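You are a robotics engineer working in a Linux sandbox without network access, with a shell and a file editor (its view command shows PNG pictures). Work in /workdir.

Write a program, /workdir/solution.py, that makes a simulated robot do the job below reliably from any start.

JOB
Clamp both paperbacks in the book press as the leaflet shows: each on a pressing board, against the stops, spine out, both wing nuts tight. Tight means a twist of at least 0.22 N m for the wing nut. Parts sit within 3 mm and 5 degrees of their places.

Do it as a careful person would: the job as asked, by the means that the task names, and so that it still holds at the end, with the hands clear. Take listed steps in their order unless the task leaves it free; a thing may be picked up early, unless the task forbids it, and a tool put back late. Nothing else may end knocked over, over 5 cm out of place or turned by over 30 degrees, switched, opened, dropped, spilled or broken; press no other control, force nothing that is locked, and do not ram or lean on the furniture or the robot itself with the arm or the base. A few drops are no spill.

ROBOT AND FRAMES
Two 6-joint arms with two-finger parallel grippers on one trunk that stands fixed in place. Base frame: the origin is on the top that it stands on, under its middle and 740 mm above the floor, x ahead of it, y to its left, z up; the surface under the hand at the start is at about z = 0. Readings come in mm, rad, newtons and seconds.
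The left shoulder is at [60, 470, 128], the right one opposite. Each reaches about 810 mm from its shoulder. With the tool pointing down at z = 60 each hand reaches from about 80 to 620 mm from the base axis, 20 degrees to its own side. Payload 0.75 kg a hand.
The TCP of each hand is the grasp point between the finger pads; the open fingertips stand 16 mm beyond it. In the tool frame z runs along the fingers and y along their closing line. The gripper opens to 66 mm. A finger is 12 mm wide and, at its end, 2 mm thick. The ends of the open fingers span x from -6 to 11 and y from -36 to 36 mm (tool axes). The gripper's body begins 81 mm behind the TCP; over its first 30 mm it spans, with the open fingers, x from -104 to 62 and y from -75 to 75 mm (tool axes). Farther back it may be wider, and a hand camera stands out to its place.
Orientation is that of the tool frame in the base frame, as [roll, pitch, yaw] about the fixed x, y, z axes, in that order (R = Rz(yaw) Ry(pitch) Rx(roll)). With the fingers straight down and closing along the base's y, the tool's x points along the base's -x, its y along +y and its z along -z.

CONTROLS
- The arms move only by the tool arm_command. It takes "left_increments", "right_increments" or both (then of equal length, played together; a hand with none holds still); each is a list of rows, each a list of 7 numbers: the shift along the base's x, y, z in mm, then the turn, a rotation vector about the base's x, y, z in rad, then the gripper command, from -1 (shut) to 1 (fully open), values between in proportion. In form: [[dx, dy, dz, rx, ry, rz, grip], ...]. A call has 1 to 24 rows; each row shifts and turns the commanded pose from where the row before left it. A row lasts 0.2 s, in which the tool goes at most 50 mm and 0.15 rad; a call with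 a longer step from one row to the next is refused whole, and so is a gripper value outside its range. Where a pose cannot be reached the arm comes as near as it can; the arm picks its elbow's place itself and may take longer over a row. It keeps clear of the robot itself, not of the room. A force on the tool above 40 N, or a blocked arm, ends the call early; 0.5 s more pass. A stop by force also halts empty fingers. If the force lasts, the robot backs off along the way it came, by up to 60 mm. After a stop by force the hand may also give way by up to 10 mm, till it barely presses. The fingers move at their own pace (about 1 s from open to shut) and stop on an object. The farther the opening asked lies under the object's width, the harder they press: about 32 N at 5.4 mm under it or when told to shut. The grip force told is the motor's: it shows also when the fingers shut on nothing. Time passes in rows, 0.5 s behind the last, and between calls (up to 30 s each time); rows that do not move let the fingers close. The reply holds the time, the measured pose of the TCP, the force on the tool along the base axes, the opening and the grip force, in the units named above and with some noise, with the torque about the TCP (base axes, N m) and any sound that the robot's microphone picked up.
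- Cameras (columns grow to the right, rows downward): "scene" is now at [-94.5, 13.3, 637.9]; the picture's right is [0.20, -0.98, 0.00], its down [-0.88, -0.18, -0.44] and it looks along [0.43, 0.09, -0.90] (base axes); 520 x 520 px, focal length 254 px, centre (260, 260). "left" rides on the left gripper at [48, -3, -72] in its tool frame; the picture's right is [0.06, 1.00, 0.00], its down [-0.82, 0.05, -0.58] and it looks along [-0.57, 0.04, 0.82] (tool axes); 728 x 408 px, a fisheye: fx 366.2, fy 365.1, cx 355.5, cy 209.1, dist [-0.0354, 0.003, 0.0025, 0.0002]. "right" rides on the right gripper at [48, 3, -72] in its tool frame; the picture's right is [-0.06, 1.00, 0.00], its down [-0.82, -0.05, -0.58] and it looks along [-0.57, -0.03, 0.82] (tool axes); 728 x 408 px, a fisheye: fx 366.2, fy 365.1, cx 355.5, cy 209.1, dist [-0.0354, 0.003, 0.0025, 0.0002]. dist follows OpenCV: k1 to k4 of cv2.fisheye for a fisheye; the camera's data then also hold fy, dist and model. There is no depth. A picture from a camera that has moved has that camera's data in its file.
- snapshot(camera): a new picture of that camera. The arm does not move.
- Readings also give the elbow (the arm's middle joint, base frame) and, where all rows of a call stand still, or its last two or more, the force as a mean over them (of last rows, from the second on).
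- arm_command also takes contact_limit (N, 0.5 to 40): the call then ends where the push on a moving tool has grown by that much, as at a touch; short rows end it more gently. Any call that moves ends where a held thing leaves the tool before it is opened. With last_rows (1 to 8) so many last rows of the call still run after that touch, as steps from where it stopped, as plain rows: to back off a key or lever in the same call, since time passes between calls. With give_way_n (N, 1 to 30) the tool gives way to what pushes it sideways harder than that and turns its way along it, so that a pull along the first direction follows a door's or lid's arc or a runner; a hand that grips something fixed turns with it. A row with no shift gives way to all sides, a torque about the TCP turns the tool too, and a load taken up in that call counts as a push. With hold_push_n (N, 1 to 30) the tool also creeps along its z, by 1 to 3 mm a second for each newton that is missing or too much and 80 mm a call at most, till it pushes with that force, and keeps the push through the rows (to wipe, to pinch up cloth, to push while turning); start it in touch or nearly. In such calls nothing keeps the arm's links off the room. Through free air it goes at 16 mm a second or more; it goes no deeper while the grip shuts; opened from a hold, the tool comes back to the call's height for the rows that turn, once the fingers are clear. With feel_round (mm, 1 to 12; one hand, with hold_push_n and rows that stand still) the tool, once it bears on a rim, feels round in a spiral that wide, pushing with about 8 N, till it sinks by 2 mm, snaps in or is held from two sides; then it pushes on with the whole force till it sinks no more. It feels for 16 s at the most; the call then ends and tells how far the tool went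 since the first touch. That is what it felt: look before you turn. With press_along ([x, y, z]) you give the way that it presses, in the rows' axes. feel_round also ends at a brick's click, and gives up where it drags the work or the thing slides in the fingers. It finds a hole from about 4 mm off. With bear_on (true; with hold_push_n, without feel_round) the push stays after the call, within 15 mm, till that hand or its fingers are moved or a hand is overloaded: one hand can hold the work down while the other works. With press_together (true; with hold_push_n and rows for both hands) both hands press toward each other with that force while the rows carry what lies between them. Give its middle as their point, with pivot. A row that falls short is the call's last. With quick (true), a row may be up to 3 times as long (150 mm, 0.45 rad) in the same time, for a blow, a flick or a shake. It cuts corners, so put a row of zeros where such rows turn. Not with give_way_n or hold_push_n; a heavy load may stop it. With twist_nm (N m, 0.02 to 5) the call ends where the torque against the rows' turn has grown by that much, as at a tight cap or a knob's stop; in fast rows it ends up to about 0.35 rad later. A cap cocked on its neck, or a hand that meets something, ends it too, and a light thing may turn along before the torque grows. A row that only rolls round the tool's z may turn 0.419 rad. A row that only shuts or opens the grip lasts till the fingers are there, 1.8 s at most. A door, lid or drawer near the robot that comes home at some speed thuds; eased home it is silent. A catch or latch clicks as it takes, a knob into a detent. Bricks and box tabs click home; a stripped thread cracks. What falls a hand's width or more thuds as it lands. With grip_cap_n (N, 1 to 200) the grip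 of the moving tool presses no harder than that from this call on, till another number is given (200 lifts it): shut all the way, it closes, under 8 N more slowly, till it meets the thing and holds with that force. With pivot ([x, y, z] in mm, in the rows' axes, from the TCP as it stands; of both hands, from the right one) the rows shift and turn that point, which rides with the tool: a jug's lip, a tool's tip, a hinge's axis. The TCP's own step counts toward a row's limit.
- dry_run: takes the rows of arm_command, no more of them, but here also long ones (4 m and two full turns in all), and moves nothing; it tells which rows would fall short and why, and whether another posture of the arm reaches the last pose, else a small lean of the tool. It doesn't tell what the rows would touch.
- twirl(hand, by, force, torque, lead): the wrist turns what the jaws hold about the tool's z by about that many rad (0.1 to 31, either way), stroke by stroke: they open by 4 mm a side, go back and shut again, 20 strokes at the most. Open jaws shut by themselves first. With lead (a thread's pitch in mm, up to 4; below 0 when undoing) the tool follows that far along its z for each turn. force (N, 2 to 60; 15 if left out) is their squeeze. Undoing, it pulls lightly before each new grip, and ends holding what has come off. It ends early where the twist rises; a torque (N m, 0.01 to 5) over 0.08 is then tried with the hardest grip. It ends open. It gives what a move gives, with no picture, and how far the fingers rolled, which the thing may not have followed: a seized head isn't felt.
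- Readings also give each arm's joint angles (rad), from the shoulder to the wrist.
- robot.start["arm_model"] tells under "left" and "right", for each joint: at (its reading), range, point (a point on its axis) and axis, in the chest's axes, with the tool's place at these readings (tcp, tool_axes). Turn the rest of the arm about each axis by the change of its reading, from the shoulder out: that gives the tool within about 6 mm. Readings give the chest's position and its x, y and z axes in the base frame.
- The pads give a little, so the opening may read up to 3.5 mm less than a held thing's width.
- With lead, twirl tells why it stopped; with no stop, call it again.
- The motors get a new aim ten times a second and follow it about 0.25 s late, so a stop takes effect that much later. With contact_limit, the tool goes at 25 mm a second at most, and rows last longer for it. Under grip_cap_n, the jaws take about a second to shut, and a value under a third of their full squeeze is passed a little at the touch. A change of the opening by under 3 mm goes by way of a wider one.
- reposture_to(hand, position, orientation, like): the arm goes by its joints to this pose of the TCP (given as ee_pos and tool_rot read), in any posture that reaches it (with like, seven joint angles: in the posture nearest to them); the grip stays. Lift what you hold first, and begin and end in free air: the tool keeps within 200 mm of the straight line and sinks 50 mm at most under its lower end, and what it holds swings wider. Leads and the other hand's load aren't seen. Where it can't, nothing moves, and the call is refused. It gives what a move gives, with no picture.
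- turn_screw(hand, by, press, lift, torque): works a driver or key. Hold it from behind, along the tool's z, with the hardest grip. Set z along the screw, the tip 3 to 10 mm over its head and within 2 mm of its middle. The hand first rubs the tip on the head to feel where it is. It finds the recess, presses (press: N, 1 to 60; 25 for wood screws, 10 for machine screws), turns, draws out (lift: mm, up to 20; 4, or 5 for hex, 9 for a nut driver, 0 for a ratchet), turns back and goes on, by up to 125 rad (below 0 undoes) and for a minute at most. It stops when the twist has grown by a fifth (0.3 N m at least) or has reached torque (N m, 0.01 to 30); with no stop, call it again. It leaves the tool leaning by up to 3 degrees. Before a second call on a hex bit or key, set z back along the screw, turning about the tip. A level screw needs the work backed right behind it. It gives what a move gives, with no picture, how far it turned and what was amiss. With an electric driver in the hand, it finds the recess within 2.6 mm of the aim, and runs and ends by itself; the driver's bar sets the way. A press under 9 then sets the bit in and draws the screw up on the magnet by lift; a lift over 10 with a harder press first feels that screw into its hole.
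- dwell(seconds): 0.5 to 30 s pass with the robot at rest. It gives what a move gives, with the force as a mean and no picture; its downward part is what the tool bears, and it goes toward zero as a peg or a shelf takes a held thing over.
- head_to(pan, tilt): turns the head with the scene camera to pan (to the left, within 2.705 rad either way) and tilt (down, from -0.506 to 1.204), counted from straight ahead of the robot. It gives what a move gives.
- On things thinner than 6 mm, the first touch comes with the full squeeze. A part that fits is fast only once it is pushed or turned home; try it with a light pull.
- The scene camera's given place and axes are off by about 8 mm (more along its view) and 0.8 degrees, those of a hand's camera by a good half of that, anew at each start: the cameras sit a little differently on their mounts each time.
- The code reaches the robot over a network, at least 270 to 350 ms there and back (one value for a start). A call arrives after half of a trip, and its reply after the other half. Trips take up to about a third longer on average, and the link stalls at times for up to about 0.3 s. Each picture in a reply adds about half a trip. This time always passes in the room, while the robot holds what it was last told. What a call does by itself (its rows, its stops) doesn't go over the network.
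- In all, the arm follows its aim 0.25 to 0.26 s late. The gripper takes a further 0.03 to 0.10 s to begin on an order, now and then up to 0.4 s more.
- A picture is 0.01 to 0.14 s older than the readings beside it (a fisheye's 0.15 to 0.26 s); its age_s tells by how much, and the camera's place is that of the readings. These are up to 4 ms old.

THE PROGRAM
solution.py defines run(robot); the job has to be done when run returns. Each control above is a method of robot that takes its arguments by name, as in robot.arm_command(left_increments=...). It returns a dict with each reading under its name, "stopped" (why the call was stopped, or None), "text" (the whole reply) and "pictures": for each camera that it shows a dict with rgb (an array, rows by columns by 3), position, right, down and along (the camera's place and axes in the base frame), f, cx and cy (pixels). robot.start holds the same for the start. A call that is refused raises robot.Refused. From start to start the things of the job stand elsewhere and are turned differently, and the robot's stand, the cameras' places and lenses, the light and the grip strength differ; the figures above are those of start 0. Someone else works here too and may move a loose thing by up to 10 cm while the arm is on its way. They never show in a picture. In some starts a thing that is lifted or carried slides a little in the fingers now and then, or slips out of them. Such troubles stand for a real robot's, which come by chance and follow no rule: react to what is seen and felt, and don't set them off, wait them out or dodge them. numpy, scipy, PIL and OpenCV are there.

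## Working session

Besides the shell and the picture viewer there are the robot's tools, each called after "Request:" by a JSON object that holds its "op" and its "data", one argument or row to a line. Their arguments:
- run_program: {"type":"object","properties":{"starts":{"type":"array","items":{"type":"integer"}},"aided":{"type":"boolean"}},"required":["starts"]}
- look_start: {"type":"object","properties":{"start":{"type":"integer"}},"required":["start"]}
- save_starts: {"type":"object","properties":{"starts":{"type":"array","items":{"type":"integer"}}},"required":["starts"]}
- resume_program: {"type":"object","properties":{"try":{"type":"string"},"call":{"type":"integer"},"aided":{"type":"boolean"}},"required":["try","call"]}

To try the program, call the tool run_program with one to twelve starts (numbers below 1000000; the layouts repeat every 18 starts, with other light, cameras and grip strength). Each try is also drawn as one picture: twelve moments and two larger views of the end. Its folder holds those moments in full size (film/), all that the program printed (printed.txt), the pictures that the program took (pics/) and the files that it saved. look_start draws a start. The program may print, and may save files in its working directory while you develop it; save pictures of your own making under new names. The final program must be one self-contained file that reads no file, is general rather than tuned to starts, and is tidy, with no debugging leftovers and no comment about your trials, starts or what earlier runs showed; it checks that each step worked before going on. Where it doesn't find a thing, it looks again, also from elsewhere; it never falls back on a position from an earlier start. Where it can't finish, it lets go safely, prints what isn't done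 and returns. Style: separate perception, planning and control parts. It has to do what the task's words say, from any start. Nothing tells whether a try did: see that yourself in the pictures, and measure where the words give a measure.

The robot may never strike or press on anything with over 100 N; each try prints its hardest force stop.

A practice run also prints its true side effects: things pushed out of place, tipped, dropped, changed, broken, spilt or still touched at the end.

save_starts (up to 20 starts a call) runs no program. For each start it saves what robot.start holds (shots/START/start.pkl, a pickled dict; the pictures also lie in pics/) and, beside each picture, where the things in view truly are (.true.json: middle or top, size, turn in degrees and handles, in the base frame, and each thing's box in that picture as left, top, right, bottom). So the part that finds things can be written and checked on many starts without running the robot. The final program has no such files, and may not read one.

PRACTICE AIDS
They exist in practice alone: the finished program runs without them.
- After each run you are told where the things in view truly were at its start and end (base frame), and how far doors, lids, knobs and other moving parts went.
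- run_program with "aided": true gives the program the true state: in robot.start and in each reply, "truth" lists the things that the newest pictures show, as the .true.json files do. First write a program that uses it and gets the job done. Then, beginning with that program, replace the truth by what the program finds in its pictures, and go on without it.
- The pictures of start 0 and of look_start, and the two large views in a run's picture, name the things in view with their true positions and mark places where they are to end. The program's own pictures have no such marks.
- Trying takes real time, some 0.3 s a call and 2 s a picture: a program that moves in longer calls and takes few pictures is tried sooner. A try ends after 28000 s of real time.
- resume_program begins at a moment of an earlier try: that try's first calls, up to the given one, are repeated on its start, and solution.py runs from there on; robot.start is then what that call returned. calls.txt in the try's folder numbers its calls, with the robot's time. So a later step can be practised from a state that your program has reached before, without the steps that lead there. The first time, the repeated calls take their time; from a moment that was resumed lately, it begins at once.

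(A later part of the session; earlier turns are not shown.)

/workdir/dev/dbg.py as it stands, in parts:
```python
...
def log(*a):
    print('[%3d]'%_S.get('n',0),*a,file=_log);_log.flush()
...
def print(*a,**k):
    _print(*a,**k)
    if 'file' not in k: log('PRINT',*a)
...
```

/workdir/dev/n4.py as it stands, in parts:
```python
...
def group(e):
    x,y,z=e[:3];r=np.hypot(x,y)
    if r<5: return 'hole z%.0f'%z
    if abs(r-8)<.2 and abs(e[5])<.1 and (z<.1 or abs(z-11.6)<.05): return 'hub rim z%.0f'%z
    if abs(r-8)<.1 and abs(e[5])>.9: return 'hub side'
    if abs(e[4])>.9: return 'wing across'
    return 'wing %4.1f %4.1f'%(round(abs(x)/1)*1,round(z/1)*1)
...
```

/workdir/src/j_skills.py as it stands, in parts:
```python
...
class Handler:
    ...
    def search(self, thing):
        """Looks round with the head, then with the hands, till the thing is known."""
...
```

View /workdir/runs/048_start36/film.png

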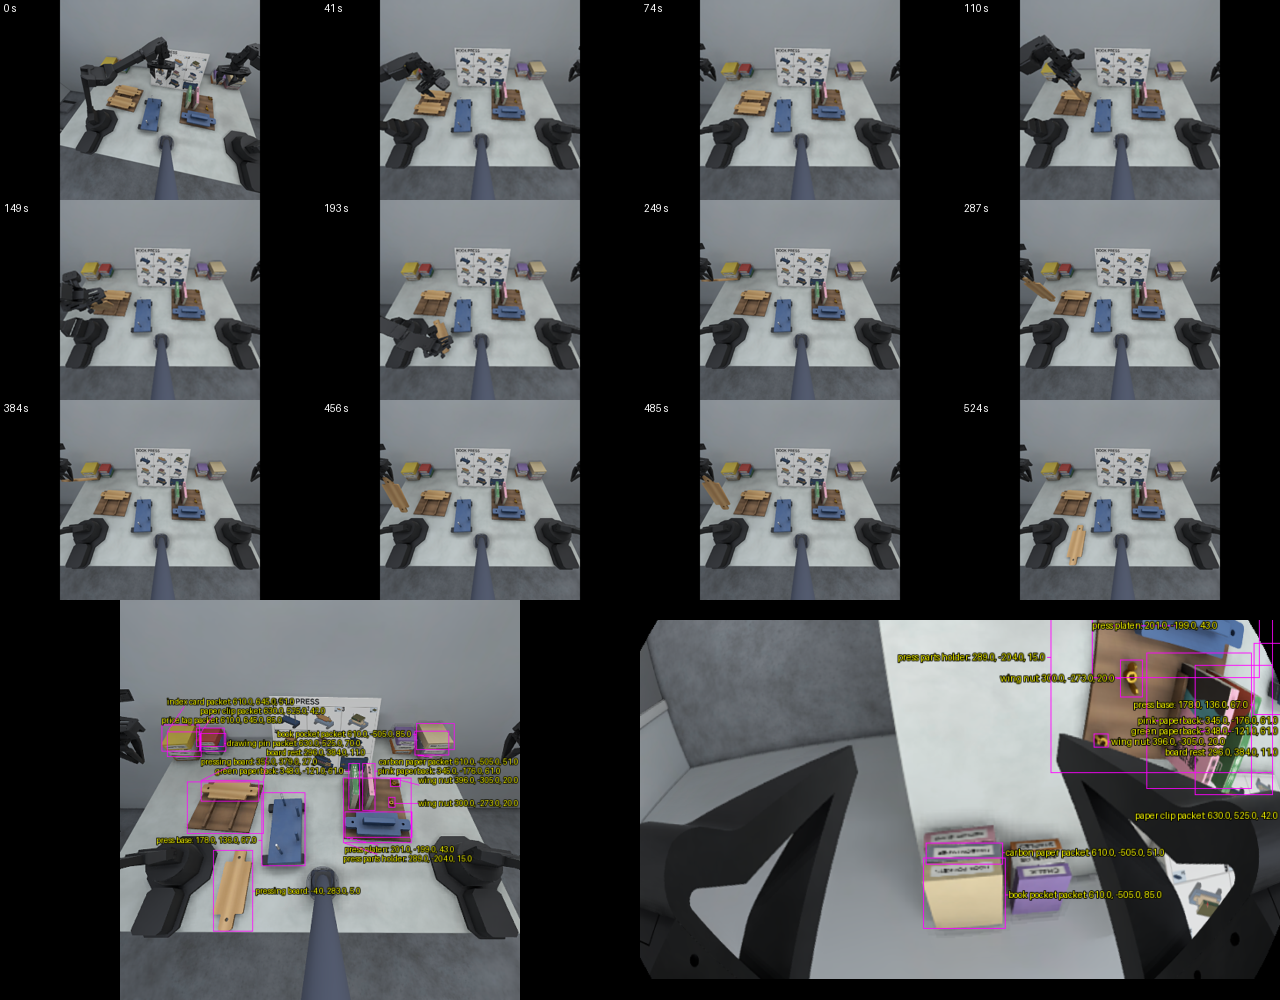

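```bash
cd /workdir && cat src/b2_things.py; sed -n 1,110p src/b_parts.py
```

```text
# A grasp without a width holds a thing only somehow; if it turns the thing in the fingers, it ends as held
Grasp = collections.namedtuple("Grasp", "pose width opening cost held", defaults=[None])
STANDING = turn(-np.pi / 2 * X)


class Thing:
    """Something on the table, with the ways to grasp it.

    Its rests are the poses that it is looked for in, its tumbles those that it may fall into,
    and its stands those that it may be set down in. A book also has a cover, and scoops for when it has fallen.
    A board may swing down in the fingers from its planned hold; it dangles if nobody knows how far.
    """

    def __init__(self, name, shape, rests=(), grasps=(), tumbles=(), spins=False):
        self.name, self.shape, self.grasps, self.spins = name, shape, grasps, spins
        self.rests, self.tumbles, self.stands = list(rests), list(tumbles), list(rests[:2])
        self.cover, self.scoops, self.planned_hold, self.dangles = None, [], None, False

    def shun(self, failed):
        """Makes a grasp that failed, and those like it, dearer."""
        def priced(grasp):
            return grasp._replace(cost=grasp.cost + 6 * (unlikeness(grasp.pose, failed.pose) < 22))

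        self.grasps, self.scoops = list(map(priced, self.grasps)), list(map(priced, self.scoops))


def grasps_at(point, closing, along, leans, depth, width, spare, cost=0.0, sides=(1, -1)):
    """Grasps that meet a point at a depth behind the fingertips and lean about the closing line."""
    return [Grasp(pointing(point, side * closing, along) @ turn(lean * DEG * Y) @ shift(-2.3 * (depth < 10.5), 0, depth - FINGERTIP),
                  width, min(width + spare, 66), cost + abs(lean) / 20)
            for side in sides for lean in leans]


def makeshift_grasps(shape, pose):
    """Level grasps from all sides of a small thing at this pose. They hold it somehow, so they have no width."""
    grasps = []
    for heading in np.arange(0, 180, 15) * DEG:
        frame = inverse(pose) @ turn(heading * Z)
        points = carry(inverse(frame), shape.edges[:, :3])
        low, high = points.min(0), points.max(0)
        middle = carry(frame, (points[:, 0].mean(), (low[1] + high[1]) / 2, low[2] + 8))
        grasps += grasps_at(middle, frame[:3, 1], -frame[:3, 2], (-42, -28, 0, 28, 42), 3.5, 0, high[1] - low[1] + 10)
    return grasps


def toppled(shape, tilt, roll):
    """The pose of a shape on the table that is rolled about its own z and then tilted, both in degrees."""
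    pose = turn(tilt * DEG * X) @ turn(roll * DEG * Z)
    return shift(-carry(pose, shape.edges[:, :3])[:, 2].min() * Z) @ pose


def make_board():
    grasps = [grasp for end, (depth, cost) in itertools.product((-1, 1), ((10, 0.0), (5.9, 4.0)))
              for grasp in grasps_at((end * 91, 0, 4.5), -end * Y, -Z, [0], depth, 40, 16, cost, sides=[1])]
    return Thing("pressing board", eared_shape("board", BOARD_THICK), [shift(0, 0, 0)], grasps)


def make_platen():
    return Thing("platen", platen_shape(), [shift(0, 0, 0)], grasps_at((0, 0, 36), Y, -Z, range(-30, 31, 10), 16, 20, 30))


def scoops(thickness):
    """Grasps all round a book, also canted against its covers so that the lower finger gets under a low edge."""
    grasps = []
    for quarter, place, cant in itertools.product(range(4), (-0.72, 0, 0.72), np.array([-35, -20, 0, 20, 35]) * DEG):
        length, width = (BOOK_WIDTH, BOOK_LENGTH) if quarter % 2 else (BOOK_LENGTH, BOOK_WIDTH)
        edge = turn(quarter * np.pi / 2 * Z) @ shift(place * length / 2, -width / 2, 0)
        depth, side = 20 - 10 * abs(cant), np.copysign(0.5, cant)
        span = thickness / np.cos(cant) + depth * abs(np.tan(cant))
        canted = edge @ shift(-side * thickness * Z) @ turn(-cant * X) @ shift(side * span * Z)
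        cost = (0, 5, 8, 5)[quarter] + 3 * abs(place) + 4 * abs(cant)
        grasps += [Grasp(canted @ grasp.pose, 0, span + 10, grasp.cost, edge @ grasp.pose)
                   for grasp in grasps_at(0 * Z, Z, Y, range(-44, 45, 22), depth, 0, 0, cost)]
    return grasps


def make_book(colour):
    shape = book_shape(colour)
    grasps = grasps_at((0, -BOOK_WIDTH / 2, 0), Z, Y, range(-45, 46, 15), 23, BOOK_THICK[colour], 26)
    lying, leaning = itertools.product((18, 38), (-45, 0, 45, 90)), itertools.product((68, 90), (-15, 0, 15, 90))
    tumbles = [toppled(shape, *angles) for angles in [(0, 0), (58, 0), (58, 90), *lying, *leaning]]
    book = Thing(f"{colour} paperback", shape, [shift(0, 0, BOOK_WIDTH / 2) @ STANDING], grasps, tumbles)
    book.cover, book.scoops = cover_shape(colour), scoops(BOOK_THICK[colour])
    return book


def upright(book):
    """A book's poses on its fore edge and on either end."""
    return book.rests + [shift(0, 0, BOOK_LENGTH / 2) @ turn(end * np.pi / 2 * Y) for end in (-1, 1)]


def make_nut():
    """It is held by the tips of its wings or by its hub; in a tight spot with less opening, or by one wing."""
    wings = WING_MIDDLE * Z
    grasps = grasps_at(wings, X, -Z, [0], 11, NUT_SPAN, 17)
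    grasps += grasps_at(wings, X, -Z, (-42, -30, -15, 15, 30, 42), 9, NUT_SPAN, 17, 1.0)
    grasps += grasps_at(wings, X, -Z, (-117, -90, -80, 80, 90, 117), 2.5, NUT_SPAN, 14, 3.0)
    grasps += grasps_at((0, 0, 8), Y, -Z, (-42, -30, -15, 0, 15, 30, 42), 4, 16, 18, 2.0)
    grasps += grasps_at(wings, X, -Z, (-155, -140, 140, 155), 2.5, NUT_SPAN, 14, 3.0)
    grasps += [grasp._replace(opening=grasp.width + 7, cost=grasp.cost + 5) for grasp in grasps]
    for side in (-1, 1):
        grasps += grasps_at(wings + side * 16 * X, Y, -Z, (-25, 0, 25), 5, 4, 11, 16.0)
        grasps += grasps_at(wings, carry(turn(side * 13 * DEG * Z), X), -Z, (-110, -90, -75, 75, 90, 110), 2.5, NUT_SPAN, 13, 4.0)
    shape = nut_shape()
    rests = [shift(0, 0, 0)] + [toppled(shape, *angles) for angles in ((117, 0), (90, -16), (90, 16))]
    tumbles = [toppled(shape, tilt, roll) for tilt in range(25, 180, 30) for roll in range(-60, 91, 30)]
    return Thing("wing nut", shape, rests, grasps, tumbles, spins=True)


# ============================================================================
# The things of the job and the robot's hand, each in its own frame
# ============================================================================

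class Shape:
    """Edge samples to match with pictures, and boxes that stand for the solid.

    A row of edges holds a point, the tangent, the normals of the two faces, whether
    the edge shows only as an outline, and whether it borders the shape's colour.
    Of a glossy shape only the outline is sure to show.
    """

    def __init__(self, colour=None, step=5.0, glossy=False):
        self.colour, self.step, self.glossy = colour, step, glossy
        self.edges, self.boxes = np.zeros((0, 14)), np.zeros((0, 2, 3))

    def line(self, a, b, one, other, smooth=False, tinted=True):
        a, b = np.array(a, float), np.array(b, float)
        count = max(1, round(np.linalg.norm(b - a) / self.step))
        points = a + np.outer((np.arange(count) + 0.5) / count, b - a)
        rest = np.tile([*unit(b - a), *one, *other, smooth, tinted], (count, 1))
        self.edges = np.vstack([self.edges, np.hstack([points, rest])])

    def border(self, a, b, face, outward, tinted=True):
        """An edge that is an outline from wherever the face is seen."""
        self.line(a, b, face, 0.1 * np.asarray(outward) - face, tinted=tinted)

    def prism(self, outline, low, high, frame=np.eye(4), tinted=True, foot=True):
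        up = frame[:3, 2]
        bottom, top = (carry(frame, [(x, y, z) for x, y in outline]) for z in (low, high))
        sides = np.cross(unit(top - np.roll(top, 1, axis=0)), up)
        for i in range(len(outline)):
            self.line(top[i - 1], top[i], up, sides[i], tinted=tinted)
            if foot:
                self.line(bottom[i - 1], bottom[i], -up, sides[i], tinted=tinted)
            corner = np.cross(sides[i - 1], sides[i]) @ up
            if corner > 0:
                self.line(bottom[i - 1], top[i - 1], sides[i - 1], sides[i], corner < 0.55, tinted)

    def solid(self, one, other):
        self.boxes = np.vstack([self.boxes, [np.sort([one, other], axis=0)]])

    def block(self, one, other, **options):
        (x0, y0, z0), (x1, y1, z1) = np.sort([one, other], axis=0)
        self.prism([(x0, y0), (x1, y0), (x1, y1), (x0, y1)], z0, z1, **options)
        self.solid(one, other)

    def rod(self, x, y, radius, low, high, **options):
        self.prism(circle(x, y, radius), low, high, **options)
        for a, b in ((0.92, 0.38), (0.38, 0.92), (0.7, 0.7)):
            self.solid((x - a * radius, y - b * radius, low), (x + a * radius, y + b * radius, high))

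    def hole(self, x, y, radius, height, facing=Z):
        rim = circle(x, y, radius)
        for i in range(len(rim)):
            self.line((*rim[i - 1], height), (*rim[i], height), facing, facing, tinted=False)

    def hull(self):
        """Points along the edges of the boxes."""
        points = []
        for low, high in self.boxes:
            ticks = [np.linspace(a, b, int((b - a) / 14) + 2) for a, b in zip(low, high)]
            grid = np.array(list(itertools.product(*ticks)))
            points.append(grid[(np.isclose(grid, low) | np.isclose(grid, high)).sum(1) >= 2])
        return np.vstack(points)

    def bounds(self):
        return np.array([self.boxes[:, 0].min(0), self.boxes[:, 1].max(0)])


def circle(x, y, radius, count=20):
    angles = np.arange(count) * 2 * np.pi / count
    return np.column_stack([x + radius * 1.008 * np.cos(angles), y + radius * 1.008 * np.sin(angles)])


def rounded(corners, radii):
    """The outline through right-angled corners, each rounded off."""
    corners, outline = np.array(corners, float), []
    for i, (corner, radius) in enumerate(zip(corners, radii)):
        back, ahead = unit(corners[i - 1] - corner), unit(corners[(i + 1) % len(corners)] - corner)
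        outline += [corner + radius * (back * (1 - np.sin(t)) + ahead * (1 - np.cos(t)))
                    for t in np.linspace(0, np.pi / 2, 4)]
    return outline


STUD_X, STUD_TOP, THREAD_END, STOP_Y, BED = 90.0, 134.0, 102.0, 47.0, 50.0
BOARD_THICK, PLATEN_THICK, BOOK_LENGTH, BOOK_WIDTH = 9.0, 16.0, 148.0, 105.0
BOOK_THICK = {"green": 20.0, "pink": 17.0}
COVER_ART = {"green": ["orange"], "pink": ["teal", "slate"]}
HANDLE_TOP, NUT_SPAN, WING_MIDDLE, PITCH, THREAD_START = 42.0, 43.0, 18.0, 1.25, 128.0
FINGERTIP = 16.0


def press_shape():
    """The origin is on the table between the studs; y points to the stops."""
    shape = Shape("blue")
    shape.block((-120.2, -44, 23.7), (120.2, 62, BED - 1.7))
    for side in (-1, 1):
        shape.block((side * 86.5, -70, 0), (side * 115, 70, 23.7), tinted=False)
        shape.rod(side * STUD_X, 0, 3.9, BED, STUD_TOP - 1, tinted=False, foot=False)
        shape.hole(side * STUD_X, 0, 3, STUD_TOP)
        shape.rod(side * 45, STOP_Y + 5, 4.8, BED, 111, foot=False)
    return shape


def eared_shape(colour, thickness):
    """A plate with an ear at each end and a hole in each ear; the origin is under its middle."""
    shape = Shape(colour)
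```

```bash
cd /workdir && cat > dev/droop.py <<'E'
import glob,re,sys
import numpy as np
for f in sorted(glob.glob('runs/0[2-9][0-9]_start*/log.txt')):
    n=int(f.split('/')[1][:3])
    if n<int(sys.argv[1]): continue
    out=[];cur=None;force=[]
    for l in open(f):
        if 'PLAN pressing board' in l and "'grasp', []" not in l and 'grasp' in l:
            cur=[re.search(r"\('(\w)\w+', 'grasp', \[(\d+)\]",l).groups(),[],[]];out.append(cur)
        elif 'PLAN' in l and 'pressing' not in l: cur=None
        m=re.search(r'pressing board OK.*held \[(.*?)\]',l)
        if m and cur: cur[1].append(float(m.group(1).split()[4]))
        m=re.search(r'gap ([\d.]+) ([\d.]+)',l)
        if m and cur and cur[1] and float(m.group(2))>5: cur[2].append(float(m.group(2)))
    if out: print(f.split('/')[1],' | '.join('%s%s F%.0f %.0f>%.0f'%(c[0][0],c[0][1],np.median(c[2]) if c[2] else 0,c[1][0],max(c[1],key=abs)) for c in out if c[1]))
E
python dev/droop.py 25 | cut -c1-150 | grep -v '^0\(29\|30\|32\|33\|3[5-9]\|4[0-5]\)' | head -100; sed -n 17,26p runs/048_start36/log.txt | cut -c1-260
```

```text
025_start22 l0 F33 0>16
025_start23 l2 F23 -4>-13
025_start24 l0 F23 0>1 | l0 F23 9>15
025_start26 l0 F33 -0>0 | l0 F33 -0>-1
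025_start27 l0 F31 1>18 | l1 F31 -0>-1
025_start29 l0 F33 0>5 | l0 F33 2>4
025_start30 l0 F33 -1>-1 | l0 F33 0>1
025_start31 l0 F33 0>1 | l0 F33 -0>4
025_start32 l3 F31 0>2 | l0 F31 0>-9
025_start34 l0 F27 9>17 | l0 F27 12>25
025_start35 l2 F30 -0>-1
025_start38 l0 F33 0>1 | l0 F33 0>1
026_start10 l2 F22 -0>-54
026_start15 l2 F33 0>-54
026_start22 l0 F33 5>23
026_start23 l2 F23 0>-55
026_start24 l2 F23 -4>-58
026_start26 l2 F33 0>-36
026_start29 l2 F33 0>-58
026_start32 l0 F31 0>37
026_start35 l2 F30 -0>-25
026_start7 l1 F28 0>57
027_start36 l0 F20 6>7 | l0 F20 14>16
027_start40 l0 F33 0>2 | l0 F33 -0>1
027_start41 l2 F33 -0>-1 | l0 F33 0>3
027_start42 l2 F31 0>-7 | l0 F31 -0>1
027_start43 l0 F20 14>21 | l0 F20 11>22
027_start44 l0 F33 -0>1 | l0 F33 0>1
027_start46 l0 F33 -1>-1 | l0 F33 -0>1
027_start47 l0 F33 2>6 | l0 F33 -0>2
027_start49 l2 F25 -2>-16 | l0 F25 2>14
027_start50 l0 F21 7>11 | l0 F21 -0>-0
027_start51 l0 F32 -0>2 | l2 F32 0>-12
027_start53 l0 F20 0>2 | l0 F20 3>14
028_start56 l1 F33 -0>-0 | l2 F33 -0>-1
028_start57 l0 F33 -0>4 | l0 F33 -0>18
028_start59 l2 F30 -0>-1 | l0 F30 -0>-0
028_start61 l1 F33 0>0 | l2 F33 0>-13
028_start62 l0 F33 -0>-3 | l2 F33 -0>-1
028_start63 l2 F21 1>2 | l1 F21 -0>-1
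028_start64 l2 F25 -0>-0 | l0 F28 -0>-1 | l0 F28 0>6
028_start65 l0 F31 -0>16 | l0 F31 0>8
028_start66 l0 F32 -0>2 | l0 F32 0>10
028_start67 l0 F33 -0>-0 | l2 F33 -0>-1
028_start70 l2 F30 0>-1 | l0 F30 0>1
028_start71 l0 F26 -0>13 | l0 F26 0>24
031_start72 l2 F33 -0>-1 | l0 F33 -0>6
031_start73 l0 F31 0>1 | l0 F31 -0>0
031_start76 l0 F33 -0>5 | l0 F33 -0>1
031_start77 l0 F24 2>7 | l0 F24 2>16
031_start78 l2 F33 -0>-10 | l0 F33 0>5
031_start80 l0 F33 0>1 | l0 F33 0>0
031_start81 l3 F33 0>-7 | l2 F33 1>1
031_start85 l2 F33 0>1 | l0 F33 0>1
031_start86 l0 F33 0>13 | l1 F33 0>1
031_start87 l0 F33 2>15 | l0 F33 9>22
031_start88 l0 F33 0>6 | l0 F32 0>1
031_start89 l0 F33 -0>5 | l2 F33 0>-16
034_start100 l2 F26 0>-3 | l0 F26 -0>2
034_start101 l2 F30 1>-6 | l0 F30 0>7
034_start90 l0 F33 0>2 | l2 F33 -0>-1
034_start91 l2 F33 -0>-7 | l0 F33 -0>1
034_start92 l2 F33 -7>-10 | l0 F33 1>8
034_start93 l0 F27 -0>7 | l0 F27 0>2
034_start94 l1 F33 -0>1 | l0 F33 0>15
034_start95 l0 F33 -0>6 | l0 F33 -0>6
034_start96 l0 F30 10>42
034_start97 l2 F33 -0>-11 | l0 F33 0>2
034_start98 l0 F29 0>10 | l0 F29 14>21
034_start99 l0 F33 0>2 | l0 F33 0>6
046_start102 l1 F33 0>4 | l0 F33 0>16
046_start103 l2 F33 0>-1 | l0 F33 -0>2
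046_start104 l0 F27 0>1 | l1 F27 0>1
046_start105 l0 F33 0>1 | l0 F33 0>6
046_start106 l2 F24 -14>-33
046_start107 l1 F29 -0>-0 | l0 F29 10>16
046_start108 l0 F33 0>1 | l2 F33 -0>-13
046_start109 l2 F30 0>-2 | l0 F30 11>16
046_start110 l0 F33 0>0 | l0 F33 0>13
046_start111 l0 F21 12>24 | l0 F21 14>28
046_start112 l0 F30 14>32 | l0 F30 -0>3
046_start113 l0 F23 7>9 | l0 F23 10>19
048_start0 l0 F31 0>0 | l3 F32 -0>-0
048_start14 l1 F31 0>0 | l1 F33 -0>-2
048_start18 l0 F31 -0>-0 | l1 F33 -0>-0
048_start32 l2 F30 -0>-0 | l3 F31 -0>-1
048_start36 l2 F19 -12>-12 | l1 F20 11>44 | l3 F20 -10>-76
048_start50 l3 F21 -0>-0 | l3 F21 -5>-5
[ 26] PLAN pressing board places 0 0.0s ('left', 'grasp', [2], 'final', array([ 179.9,  138. ,   56. ,    0.1,    0. , -177. ]))
[ 30]  see left pressing board OK (194 0.97 0.55) chi 7 d [ 1.  11.1 15.2  1.9  0.8  0.7] at [236.1 390.4  28.1] yaw 86.1 up [-0.1  0.1 57.3] 
[ 32]  see left pressing board OK (181 0.99 0.55) chi 1 d [ 0.2 -0.4  0.5 -0.4  0.   0.1] at [236.3 390.5  28.3] yaw 86.1 up [-0.4  0.1 57.3] 
[ 34]  see left pressing board OK (149 0.97 0.50) chi 2 d [-0.1  0.7 -0.2  0.1  0.   0.1] at [236.1 390.5  28.3] yaw 86.1 up [-0.3  0.1 57.3] 
[ 39]  see left pressing board OK (58 0.40 0.17) (132 0.93 0.64) chi 202 d [  1.6  -0.1 -19.8  -0.2 -12.2   0.2] at [234.5 392.7  46.9] yaw 86.6 up [ -1.2 -12.1  56. ] held [  2.6  -0.  -18.9  -0.5 -12.1   0. ]
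[ 39] hold left at [239.8 479.6  72. ]  F [  3.2   1.2 -12.3] T [ 0.   -0.42  0.02] gap 39.9 19.7
[ 40]  see scene press OK (580 0.95 0.65) chi 0 d [-0.2  0.9 -0.6 -0.1  0.2  0.1] at [179.9 137.8  66.5] yaw -177.2 up [-0.1 -0.  57.3] 
[ 43] SWUNG {'at': 0.14953953828082175, 'n': 5, 'cap': 3.0203566747922053} [247.  466.1 256.7]
[ 46]  see left pressing board FAIL (134 0.16 0.01) (123 0.31 0.00) chi 19 d [ 0.7 -0.7 -0.6 -0.   0.1  0.1] at [177.3 134.3 312.7] yaw -177.7 up [ 0.1 -0.3 57.3] held [  2.6  -0.  -18.8  -0.5 -12.1   0. ]
[ 46]  see left press OK (81 0.77 0.40) chi 1 d [ 0.8 -0.6  0.3 -0.2 -0.1 -0. ] at [179.8 137.8  66.5] yaw -177.1 up [-0.1 -0.  57.3] 
```

```bash
cd /workdir && cat src/i_plan.py; sed -n 50,56p runs/048_start32/log.txt | cut -c1-260;  sed -n 50,56p runs/048_start50/log.txt | cut -c1-260
```

```text
# ============================================================================
# Planning: which hand takes a thing how, and where it hands the thing over
# ============================================================================

# A thing's poses that one grasp has to serve, the first being where it rests
Stop = collections.namedtuple("Stop", "poses cost")
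Leg = collections.namedtuple("Leg", "hand grasp stop final")

# Turning a nut with the fingertips: their gap, their depth under the wings' middle,
# the roll before they meet the wings, and the wrist's range
STROKE_GAP, STROKE_DEPTH, FREE_ROLL, ROLL_END = 24.0, 7.0, 52 * DEG, 2.9

# A fallen book: how far it is lifted to hang free, and how far its middle stays from the table's edge
SCOOP_RISE, EDGE_MARGIN, DRAG_GAP = 90.0, 21.0, 30.0

# A board: its length from the fingers on, and the height at which it is carried, so that it may swing
BOARD_REACH, BOARD_FLIGHT = 205.0, 310.0


def stop_at(pose, cost=0.0, rise=40.0):
    return Stop(np.array([pose, shift(rise / 2 * Z) @ pose, shift(rise * Z) @ pose]), cost)


def remoteness(stop):
    """A cost that grows with a stop's distance from where both hands reach best."""
    return np.hypot(*stop.poses[0][:2, 3] - (150, 0)) / 40


def nearer_hand(point):
    return HANDS[int(point[1] < 0)]


def lowest(shape, pose):
    return carry(pose, shape.hull)[:, 2].min()


def swung(pose, held, angle):
    """A board's pose, had it not swung, when the hand that has it at this pose has gone up round its far end by an angle.

    Up there the hand leans back, so that a board that hangs plumb doesn't come to stand on its end.
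    """
    grip = inverse(held)[:3, 3]
    onward = -np.sign(grip[0]) * X
    lean = turn(min(angle / 2, 25 * DEG) * np.cross(onward, Z), grip)
    return shift(BOARD_REACH * np.sin(angle) * Z) @ pose @ shift(BOARD_REACH * (1 - np.cos(angle)) * onward) @ lean


class Planner:
    """Chooses hands, grasps and places by reach and by room."""

    LOW_THINGS, REGRASP = 36.0, 7.0
    BODY = np.array([(x, side * y, z) for side in (-1, 1)
                     for x, y, z in ((62, 22, -62), (-104, 30, -81), (40, 75, -81), (-40, 75, -81))])

    def __init__(self, world, router):
        self.world, self.router = world, router
        self.bare, self.awkward = lambda points: np.zeros(points.shape[:-1], bool), []

    def failures(self, places):
        """How often a thing couldn't be brought near each of these places."""
        return sum(np.linalg.norm((places - place)[..., :2], axis=-1) < 35 for place in self.awkward)

    def strain(self, hand, tools):
        """How awkward these tool poses are; infinite where the arm can't take them.

        The hand's body comes down among the low things only where the table was seen to be bare.
        """
        layout, tools = tools.shape[:-2], tools.reshape(-1, 4, 4)
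        joints, spare = self.world.joints_for(hand, tools)
        corners = tools[:, None, :3, 3] + self.BODY @ tools[:, :3, :3].transpose(0, 2, 1)
        heights = self.router.heights(corners)
        body = heights.min(1)
        allowed = self.router.allows(hand, joints, spare) & (body > 15)
        low = allowed & (body < self.LOW_THINGS)
        allowed[low] = (self.bare(corners[low] * (1, 1, 0)) | (heights[low] > self.LOW_THINGS)).all(1)
        room = self.world.drives[hand].arm.room(joints)
        cost = np.maximum(60 - spare, 0) / 10 + 5 * np.maximum(0.35 - room, 0) + np.arccos(np.clip(-tools[:, 2, 2], -1, 1))
        cost += np.maximum(np.abs(joints[:, 3]) - 1, 0) + np.maximum(70 - body, 0) / 20 + 8 * low
        return np.where(allowed, cost, np.inf).reshape(layout)

    def roomy(self, hand, tools, gap, but=(), margin=3.0):
        """Whether the hand and its forearm keep off the things at all these tool poses."""
        obstacles = self.router.obstacles(but)
        return all(self.router.room(self.router.limbs(hand, joints, gap), obstacles, -margin - 3) > margin
                   for joints in self.world.joints_for(hand, tools)[0])

    def choose(self, options, but=(), gap=66.0, margin=3.0):
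        """Of (cost, hand, tool poses) the cheapest that can be done, as (hand, tool poses)."""
        options = [(cost + self.strain(hand, np.array(tools)).max(), hand, tools) for cost, hand, tools in options]
        for cost, hand, tools in sorted(options, key=lambda option: option[0]):
            if np.isfinite(cost) and self.roomy(hand, tools, gap, but, margin):
                return hand, tools
        return None, None

    def viewpoint(self, hand, point, distance, unlike=()):
        """A tool pose from which the hand's camera looks at a point, near the present one or unlike others."""
        options, now = [], self.world.tool(hand)
        for heading, lean, farther in itertools.product(range(0, 360, 30), (0, 20, 35, -12, -24), (1.0, 1.4)):
            tool = turn(heading * DEG * Z) @ turn(lean * DEG * Y) @ pointing(0 * Z, Y, -Z)
            tool = shift(point - carry(tool @ MOUNTS[hand], farther * distance * Z)) @ tool
            turns = [separation(tool, other)[1] for other in unlike]
            cost = -3 * min(*turns, 1.6) if turns else 2 * separation(tool, now)[1]
            options.append((cost + 12 * (lean < 0) + 12 * (farther > 1), hand, [tool]))
        _, tools = self.choose(options, margin=25.0)
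        return tools and tools[0]

    def turner(self, nut):
        """The hand that can roll right round with its fingertips at a nut, and its lean as a rotation vector.

        A lean along the wings is the worst, as it lifts one fingertip off its wing.
        """
        leans = [0 * Z] + [lean * DEG * np.array([np.cos(heading), np.sin(heading), 0])
                           for lean in range(4, 33, 2) for heading in np.arange(0, 360, 15) * DEG]
        options = []
        for hand, lean in itertools.product(HANDS, leans):
            tool = between_wings(self.world.pose(nut), lean)
            rolls = np.linspace(-ROLL_END, ROLL_END, 12) - self.world.joints_for(hand, tool)[0][5]
            along_wings = tool[:3, 2] @ levelled(self.world.pose(nut))[:3, 0]
            options.append((60 * lean @ lean + 40 * along_wings ** 2, hand, [tool @ turn(roll * Z) for roll in rolls]))
        hand, tools = self.choose(options, [nut], STROKE_GAP, margin=0.0)
        return hand, hand and angle_between(tools[0][:3, 2], -Z) * unit(np.cross(tools[0][:3, 2], Z))

    def pusher(self, book, face, way, gap):
        """The hand that can push a book's face so far up to this pose, and its pose in the face's frame."""
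        options = [(cost, hand, [face @ tool, face @ shift(-(way + 14) * Y) @ tool])
                   for hand in HANDS for cost, tool in pushes(book, gap)]
        hand, tools = self.choose(options, [book], gap)
        return hand, hand and inverse(face) @ tools[0]

    def free_places(self, thing, bare, rests):
        """Stops on the bare table where a thing may be set down in one of these poses, at any turn."""
        places = np.array(list(itertools.product(range(-20, 500, 30), range(-300, 301, 30), [0])))
        stops = []
        for rest, yaw in itertools.product(rests, np.arange(0, 360, 30) * DEG):
            pose = turn(yaw * Z) @ rest
            footprint = carry(pose, thing.shape.hull) * (1, 1, 0)
            free = places[bare(places[:, None] + footprint).all(1)]
            stops += [stop_at(shift(place) @ pose, self.REGRASP + 4 * self.failures(place)) for place in free]
        return stops

    def makeshift_leg(self, thing, bare):
        """A leg that takes a small thing, held anyhow, to the bare table between the arms."""
        pose = self.world.pose(thing)
        rest = shift(*-pose[:2, 3], -lowest(thing.shape, pose)) @ pose
        places = [stop._replace(cost=remoteness(stop)) for stop in self.free_places(thing, bare, [rest])]
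        leg = self.next_leg(thing, places, grasps=makeshift_grasps(thing.shape, pose), margin=12.0)
        return leg and leg._replace(final=False)

    def laying_leg(self, board, places):
        """A leg that lays a dangling board down at one of these places where it has room, however far it has swung."""
        held, stops = self.world.values[board], []
        load, obstacles = self.router.load(self.world.holder(board)), self.router.obstacles()
        for place in places:
            poses = np.array([swung(place.poses[0], held, angle * DEG) for angle in (0, 45, 90)])
            top = poses[-1] @ inverse(held)
            if top[0, 3] > -30:
                room = self.router.room([(shape, top @ pose) for shape, pose in load], obstacles, -40.0)
                stops.append(Stop(poses, place.cost + max(25 - room, 0) + remoteness(place)))
        leg = self.next_leg(board, stops, margin=12.0)
        return leg and leg._replace(final=False)

    def scoop(self, book, pose):
        """A leg with no stop that takes a book at this pose by a free edge, such that it can be stood up; or None."""
        grasps = [grasp for grasp in book.scoops if min((stand @ grasp.held)[2, 2] for stand in upright(book)) < -0.6]
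        moves = ((0, 0), (0, 24), (0, 45), (SCOOP_RISE, 0))
        tools = np.array([[shift(rise * Z) @ pose @ grasp.pose @ shift(-back * Z) for rise, back in moves] for grasp in grasps])
        options = [(cost + grasp.cost / 2, hand, grasp, poses) for hand in HANDS
                   for cost, grasp, poses in zip(self.strain(hand, tools).max(1), grasps, tools) if np.isfinite(cost)]
        for margin, (_, hand, grasp, poses) in itertools.product((3.0, 0.5), sorted(options, key=lambda option: option[0])):
            fingers = carry(poses[0], hand_shape(round(grasp.opening)).hull)
            if self.router.heights(fingers).min() > margin and self.roomy(hand, poses, grasp.opening, [book], margin):
                return Leg(hand, grasp, None, False)
        return None

    def hindrance(self, book, places, bare):
        """How hard a lying book slides at these places: over low things, and much harder against those that reach up to it."""
        pose = self.world.pose(book)
        spots = list(itertools.product(np.linspace(-0.55, 0.55, 11) * BOOK_LENGTH, np.linspace(-0.55, 0.55, 8) * BOOK_WIDTH, [0]))
        points = places[..., None, :] + carry(pose, spots) - pose[:3, 3] * (1, 1, 0)
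        ground = points * (1, 1, 0)
        low = (~bare(ground) & (ground[..., 0] > self.router.table_edge + 20)) | self.router.filled(ground + 4 * Z, [book])
        return 1 + 40 * low.mean(-1) + 600 * self.router.filled(points, [book]).mean(-1) + 8 * self.failures(places)

    def slide(self, book, bare):
        """The first stretch of the least hindered way on which a lying book slides to where it can be scooped at the table's edge."""
        pose, step = self.world.pose(book), 15
        places = np.moveaxis(np.mgrid[0:690:step, -450:451:step, 0:1][..., 0], 0, -1) + (self.router.table_edge + EDGE_MARGIN) * X
        ways, hindrance = places - pose[:3, 3] * (1, 1, 0), self.hindrance(book, places, bare)
        to_go, lying = np.full(hindrance.shape, 1e6), flat(*pose[:2, 3], 10, yaw_of(pose))
        for column in range(0, len(to_go[0]), 2):
            if 140 < abs(places[0, column, 1]) < 310 and self.scoop(book, shift(ways[0, column]) @ lying):
                to_go[0, column] = 2 * hindrance[0, column]
        lengths, goals = np.linalg.norm(ways, axis=2), to_go < 1e6
        for _ in range(120):
            to_go = np.minimum(to_go, hindrance + cv2.erode(to_go, np.ones((3, 3))))
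        cells = (places - np.linspace(0 * ways, ways, 6) - places[0, 0])[..., :2] / step
        on_the_way = Picture.sample(hindrance, np.clip(cells, 0, np.subtract(hindrance.shape, 1))[..., ::-1]).mean(0)
        costs = np.where((lengths < 72) & (goals | (lengths > 28)), to_go - hindrance / 2 + 0.6 * on_the_way * lengths / step, np.inf)
        return ways.reshape(-1, 3)[costs.argmin()]

    def dragger(self, book, way):
        """The hand and its pose with which the fingertips can press on a lying book and drag it this far."""
        pose, options = self.world.pose(book), []
        up = pose[:3, 2] * np.sign(pose[2, 2])
        point = pose[:3, 3] + book.shape.bounds[1, 2] * up + 12 * (X - up[0] * up)
        for hand, heading, lean in itertools.product(HANDS, np.arange(0, 360, 15) * DEG, (0, 20 * DEG)):
            tool = shift(point) @ turn(heading * Z) @ turn(lean * Y) @ pointing(0 * Z, Y, -Z) @ shift(-FINGERTIP * Z)
            uneven = DRAG_GAP / 2 * abs(tool[:3, 1] @ up) / up[2]
            tools = [shift(uneven * Z + moved) @ tool for moved in (0 * Z, way, way + 50 * Z)]
            options.append((unlikeness(tool, self.world.tool(hand)) / 100 + 5 * lean + uneven, hand, tools))
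        hand, tools = self.choose(options, [book], DRAG_GAP)
        return hand, hand and tools[0]

    def next_leg(self, thing, targets, between=(), grasps=None, margin=-0.5, regrasp=False):
        """The first leg of the cheapest way that takes a thing to one of the targets, by way of other places if need be.

        A held thing may have to be grasped anew before that.
        """
        pose, holder = self.world.pose(thing), self.world.holder(thing)
        ways = [(hand, grasp) for hand in HANDS for grasp in grasps or thing.grasps]
        if holder:
            tool = inverse(self.world.values[thing])
            alike = min(range(len(ways)), key=lambda i: unlikeness(ways[i][1].pose, tool))
            ways.append((holder, ways[alike][1]._replace(pose=tool)))
        stops = [stop_at(pose), *targets, *between]
        final = np.isin(np.arange(len(stops)), np.arange(len(targets)) + 1)
        poses, costs = np.array([stop.poses for stop in stops]), np.array([stop.cost for stop in stops])
        floors = np.array([min(lowest(thing.shape, stop.poses[0]), 12) for stop in stops])
        table = np.zeros((len(stops), len(ways)))
        for i, (hand, grasp) in enumerate(ways):
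            tools = np.concatenate([poses @ grasp.pose, poses[:, :1] @ grasp.pose @ shift(-30 * Z)], axis=1)
            strain = self.strain(hand, tools).max(1)
            tips = tools[:, 0, 2, 3] + (tools[:, 0, 2, :3] @ FINGER_ENDS.T).min(1)
            as_held = bool(holder) and i == len(ways) - 1
            allowed = ((tips > floors - 2.5) | as_held) & (final | (strain < 4.5) | (np.arange(len(stops)) == 0))
            table[:, i] = np.where(allowed, strain + grasp.cost / 2, np.inf)
        if holder:
            table[0] = [np.inf] * (len(ways) - 1) + [0]
            table[final & regrasp, -1] = np.inf
        for _ in range(400):
            chain = self.cheapest(table, costs, final)
            if chain is None:
                break
            tight = [(stop, way) for stop, way in chain
                     if not (holder and stop == 0)
                     and not self.serves(thing, stops[stop], *ways[way], margin if final[stop] else 12.0 if stop else -0.5)]
            if not tight:
                return Leg(*ways[chain[0][1]], stops[chain[1][0]], final[chain[1][0]])
            for stop, way in tight:
                table[stop, way] = np.inf
        return None

    def serves(self, thing, stop, hand, grasp, margin):
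        """Whether there is room for a grasp at a stop."""
        return self.roomy(hand, stop.poses @ grasp.pose, grasp.opening, [thing], margin)

    @staticmethod
    def cheapest(table, costs, final):
        """The cheapest chain of (stop, way) pairs from stop 0 to a final stop."""
        to_go = np.where(final, costs, np.inf)
        for _ in range(2):
            held = (table + to_go[:, None]).min(0)
            to_go = np.where(final, costs, costs + (table + held).min(1))
            to_go[0] = np.inf
        stop, chain = 0, []
        while not final[stop]:
            held = (table + to_go[:, None]).min(0)
            way = (table[stop] + held).argmin()
            if not np.isfinite(table[stop, way] + held[way]):
                return None
            chain += [(stop, way), ((table[:, way] + to_go).argmin(), way)]
            stop = chain[-1][0]
        return chain


def plate_stops(press, height):
    """A board or the platen at its height in the press, either way round, and over the studs."""
    return [Stop(np.array([press @ flat(0, 0, level, yaw) for level in (height + over, STUD_TOP, STUD_TOP + 12)]), cost)
            for yaw in (0, np.pi) for over, cost in ((6, 0.0), (12, 3 * Planner.REGRASP))]


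def wiggle(size):
    """Shifts and turns that rub a plate's two holes round on the studs."""
    k = np.arange(1, 23)
    sizes = size * np.interp(k, (0, 4, 10, 19, 22), (0, 0, 1, 1, 0))
    return np.column_stack([0.8 * sizes * np.cos(1.05 * k), sizes * np.sin(1.05 * k), sizes * np.sin(0.65 * k) / 130])


def star(size, heading):
    """Shifts and turns that rub a plate to and fro, each time in another direction."""
    k = np.arange(1, 23)
    sizes = size * np.interp(k, (0, 2, 19, 22), (0, 1, 1, 0))
    out, headings = sizes * np.sin(2 * np.pi * k / 7), heading + 0.15 * k
    return np.column_stack([out * np.cos(headings), out * np.sin(headings), sizes * np.sin(0.65 * k) / 325])


def guesses():
    """Shifts and turns at which to try a plate on the studs, the likeliest first."""
    steps = sorted(itertools.product((0, -1, 1), repeat=3), key=lambda step: np.abs(step).sum())
    return np.array([steps[0], *steps[:15]]) * (2.4, 2.4, DEG)


BOOK_SHORT, BOOK_RETREAT, END_GAP = 25.0, 34.0, 34.0


def book_tilted(book, height, tilt):
    """In the press's frame: a book that stands on its fore edge, short of the stops, with the spine raised."""
    return turn(-tilt * X, np.array([0, STOP_Y - BOOK_SHORT, height])) @ shift(-BOOK_SHORT * Y) @ book_seat(book, height)


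def book_seat(book, height):
    return shift(0, STOP_Y - BOOK_WIDTH / 2, height + book.shape.bounds[1, 2])


def book_stops(press, book, height):
    """A tilted book on its board, and where the hand would have it with the spine let down and in drawing back."""
    stops = []
    for tilt in np.array([30, 37, 44, 51, 58]) * DEG:
        tilted, spine = book_tilted(book, height, tilt), -BOOK_WIDTH / 2 * Y
        lowered = shift(carry(book_tilted(book, height, 0) - tilted, spine) - 6 * Y) @ tilted @ shift(17 * Z)
        stops.append(Stop(press @ np.array([tilted, lowered, lowered @ shift(-BOOK_RETREAT * Y)]), abs(tilt - 37 * DEG) * 6))
    return stops


def book_face(side):
    """In a book's frame, the middle of its spine (side 0) or of an end, with y pointing into the book."""
    return flat(side * BOOK_LENGTH / 2, 0, 0, side * np.pi / 2) if side else shift(0, -BOOK_WIDTH / 2, 0)


def pushes(book, gap):
    """Tool poses, in a face's frame, that meet a book with both fingertips so far apart; each with its cost."""
    options, thickness = [], np.ptp(book.shape.bounds[:, 2])
    for turned, lean, cant in itertools.product((0, 1), np.array([-30, -20, -10, 0, 10, 22, 35, 50, 60]) * DEG, (0, -7, 7)):
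        tool = turn(cant / gap * Y) @ turn(lean * X) @ pointing(0 * Z, (2 * turned - 1) * X, -Z)
        bulge = (thickness / 2 + 2) * max(np.tan(FINGER_TAPERS[turned] - lean), 0)
        tool = shift((0, -bulge, -2 + abs(cant) / 4) - carry(tool, FINGER_ENDS[turned])) @ tool
        options.append((2 * abs(lean - 22 * DEG) + bulge / 4 + abs(cant) / 3 + 2.5 * turned, tool))
    return options


def on_stud(side, level, yaw=0.0):
    return flat(side * STUD_X, 0, level, yaw)


def nut_stops(press, sides):
    """A nut on one of these studs at any turn: where its thread starts, and over the stud."""
    return [Stop(press @ np.array([on_stud(side, level, yaw) for level in (THREAD_START, STUD_TOP + 8, STUD_TOP + 24)]), 0.0)
            for side in sides for yaw in np.arange(0, 360, 15) * DEG]


def between_wings(nut, lean):
    """The tool pose with the fingertips on either side of a nut's hub, leaning by a rotation vector."""
    depth = STROKE_DEPTH + 3 * np.linalg.norm(lean)
    return shift(carry(nut, WING_MIDDLE * Z)) @ turn(lean) @ flat(0, 0, FINGERTIP - depth, yaw_of(nut)) @ pointing(0 * Z, Y, -Z)


[ 70] PLAN pressing board places 0 0.0s ('left', 'grasp', [0], 'final', array([ 195.4,  122.7,   56. ,   -0.3,   -0.1, -172.4]))
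[ 73]  see left pressing board OK (206 1.00 0.66) chi 0 d [ 0.1  0.1 -0.  -0.  -0.1 -0.1] at [-16.5 212.4   7.3] yaw 30.1 up [ 1.   0.2 57.3] 
[ 75]  see left pressing board OK (171 1.00 0.69) chi 1 d [ 0.2  0.4 -0.3 -0.  -0.1 -0.1] at [-16.5 212.7   7.2] yaw 30.1 up [ 0.9  0.2 57.3] 
[ 77]  see left pressing board OK (113 0.97 0.67) chi 1 d [-0.2  0.   0.5 -0.1  0.1  0.1] at [-16.6 212.6   7.3] yaw 30.1 up [ 0.9  0.3 57.3] 
[ 81] STOPPED arm_command stopped in row 1 (left hand): the force on the tool passed its limit at 42 N (the readings are from after the stop); the commanded pose is now the measured one
[ 81] PRINT Trouble: the fingers missed the pressing board.
[ 81] CLEAR left at [-91.9 165.9  18.6]  F [-0.4 -2.5 -2.1] T [-0.03  0.02  0.02] gap 46.8 0.0
[ 73] PLAN pressing board places 0 0.0s ('left', 'grasp', [0], 'final', array([ 198.3,  124. ,   56. ,   -0.1,   -0.1, -172.2]))
[ 76]  see left pressing board OK (207 1.00 0.76) chi 1 d [ 0.6  1.1  0.1  0.3 -0.1  0.1] at [ 45.8 241.5   6.9] yaw 30.4 up [ 0.6  0.4 57.3] 
[ 78]  see left pressing board OK (181 0.99 0.79) chi 1 d [-0.3 -0.4  0.2 -0.  -0.1 -0.1] at [ 45.7 241.3   6.9] yaw 30.4 up [ 0.6  0.4 57.3] 
[ 80]  see left pressing board OK (136 0.99 0.74) chi 1 d [ 0.2  0.7 -0.1  0.  -0.  -0. ] at [ 45.6 241.6   6.9] yaw 30.4 up [ 0.6  0.4 57.3] 
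[ 83] STOPPED arm_command stopped in row 2 (left hand): the force on the tool passed its limit at 49 N (the readings are from after the stop); the commanded pose is now the measured one
[ 83] PRINT Trouble: the left hand was stopped in row 2 (left hand): the force on the tool passed its limit at 49 N (the readings are from after the stop); the commanded pose is now the measured one.
[ 83] CLEAR left at [-30.6 196.9  17.6]  F [ 1.3  4.9 -1.6] T [-0.49 -0.01  0.  ] gap 55.4 0.0
```

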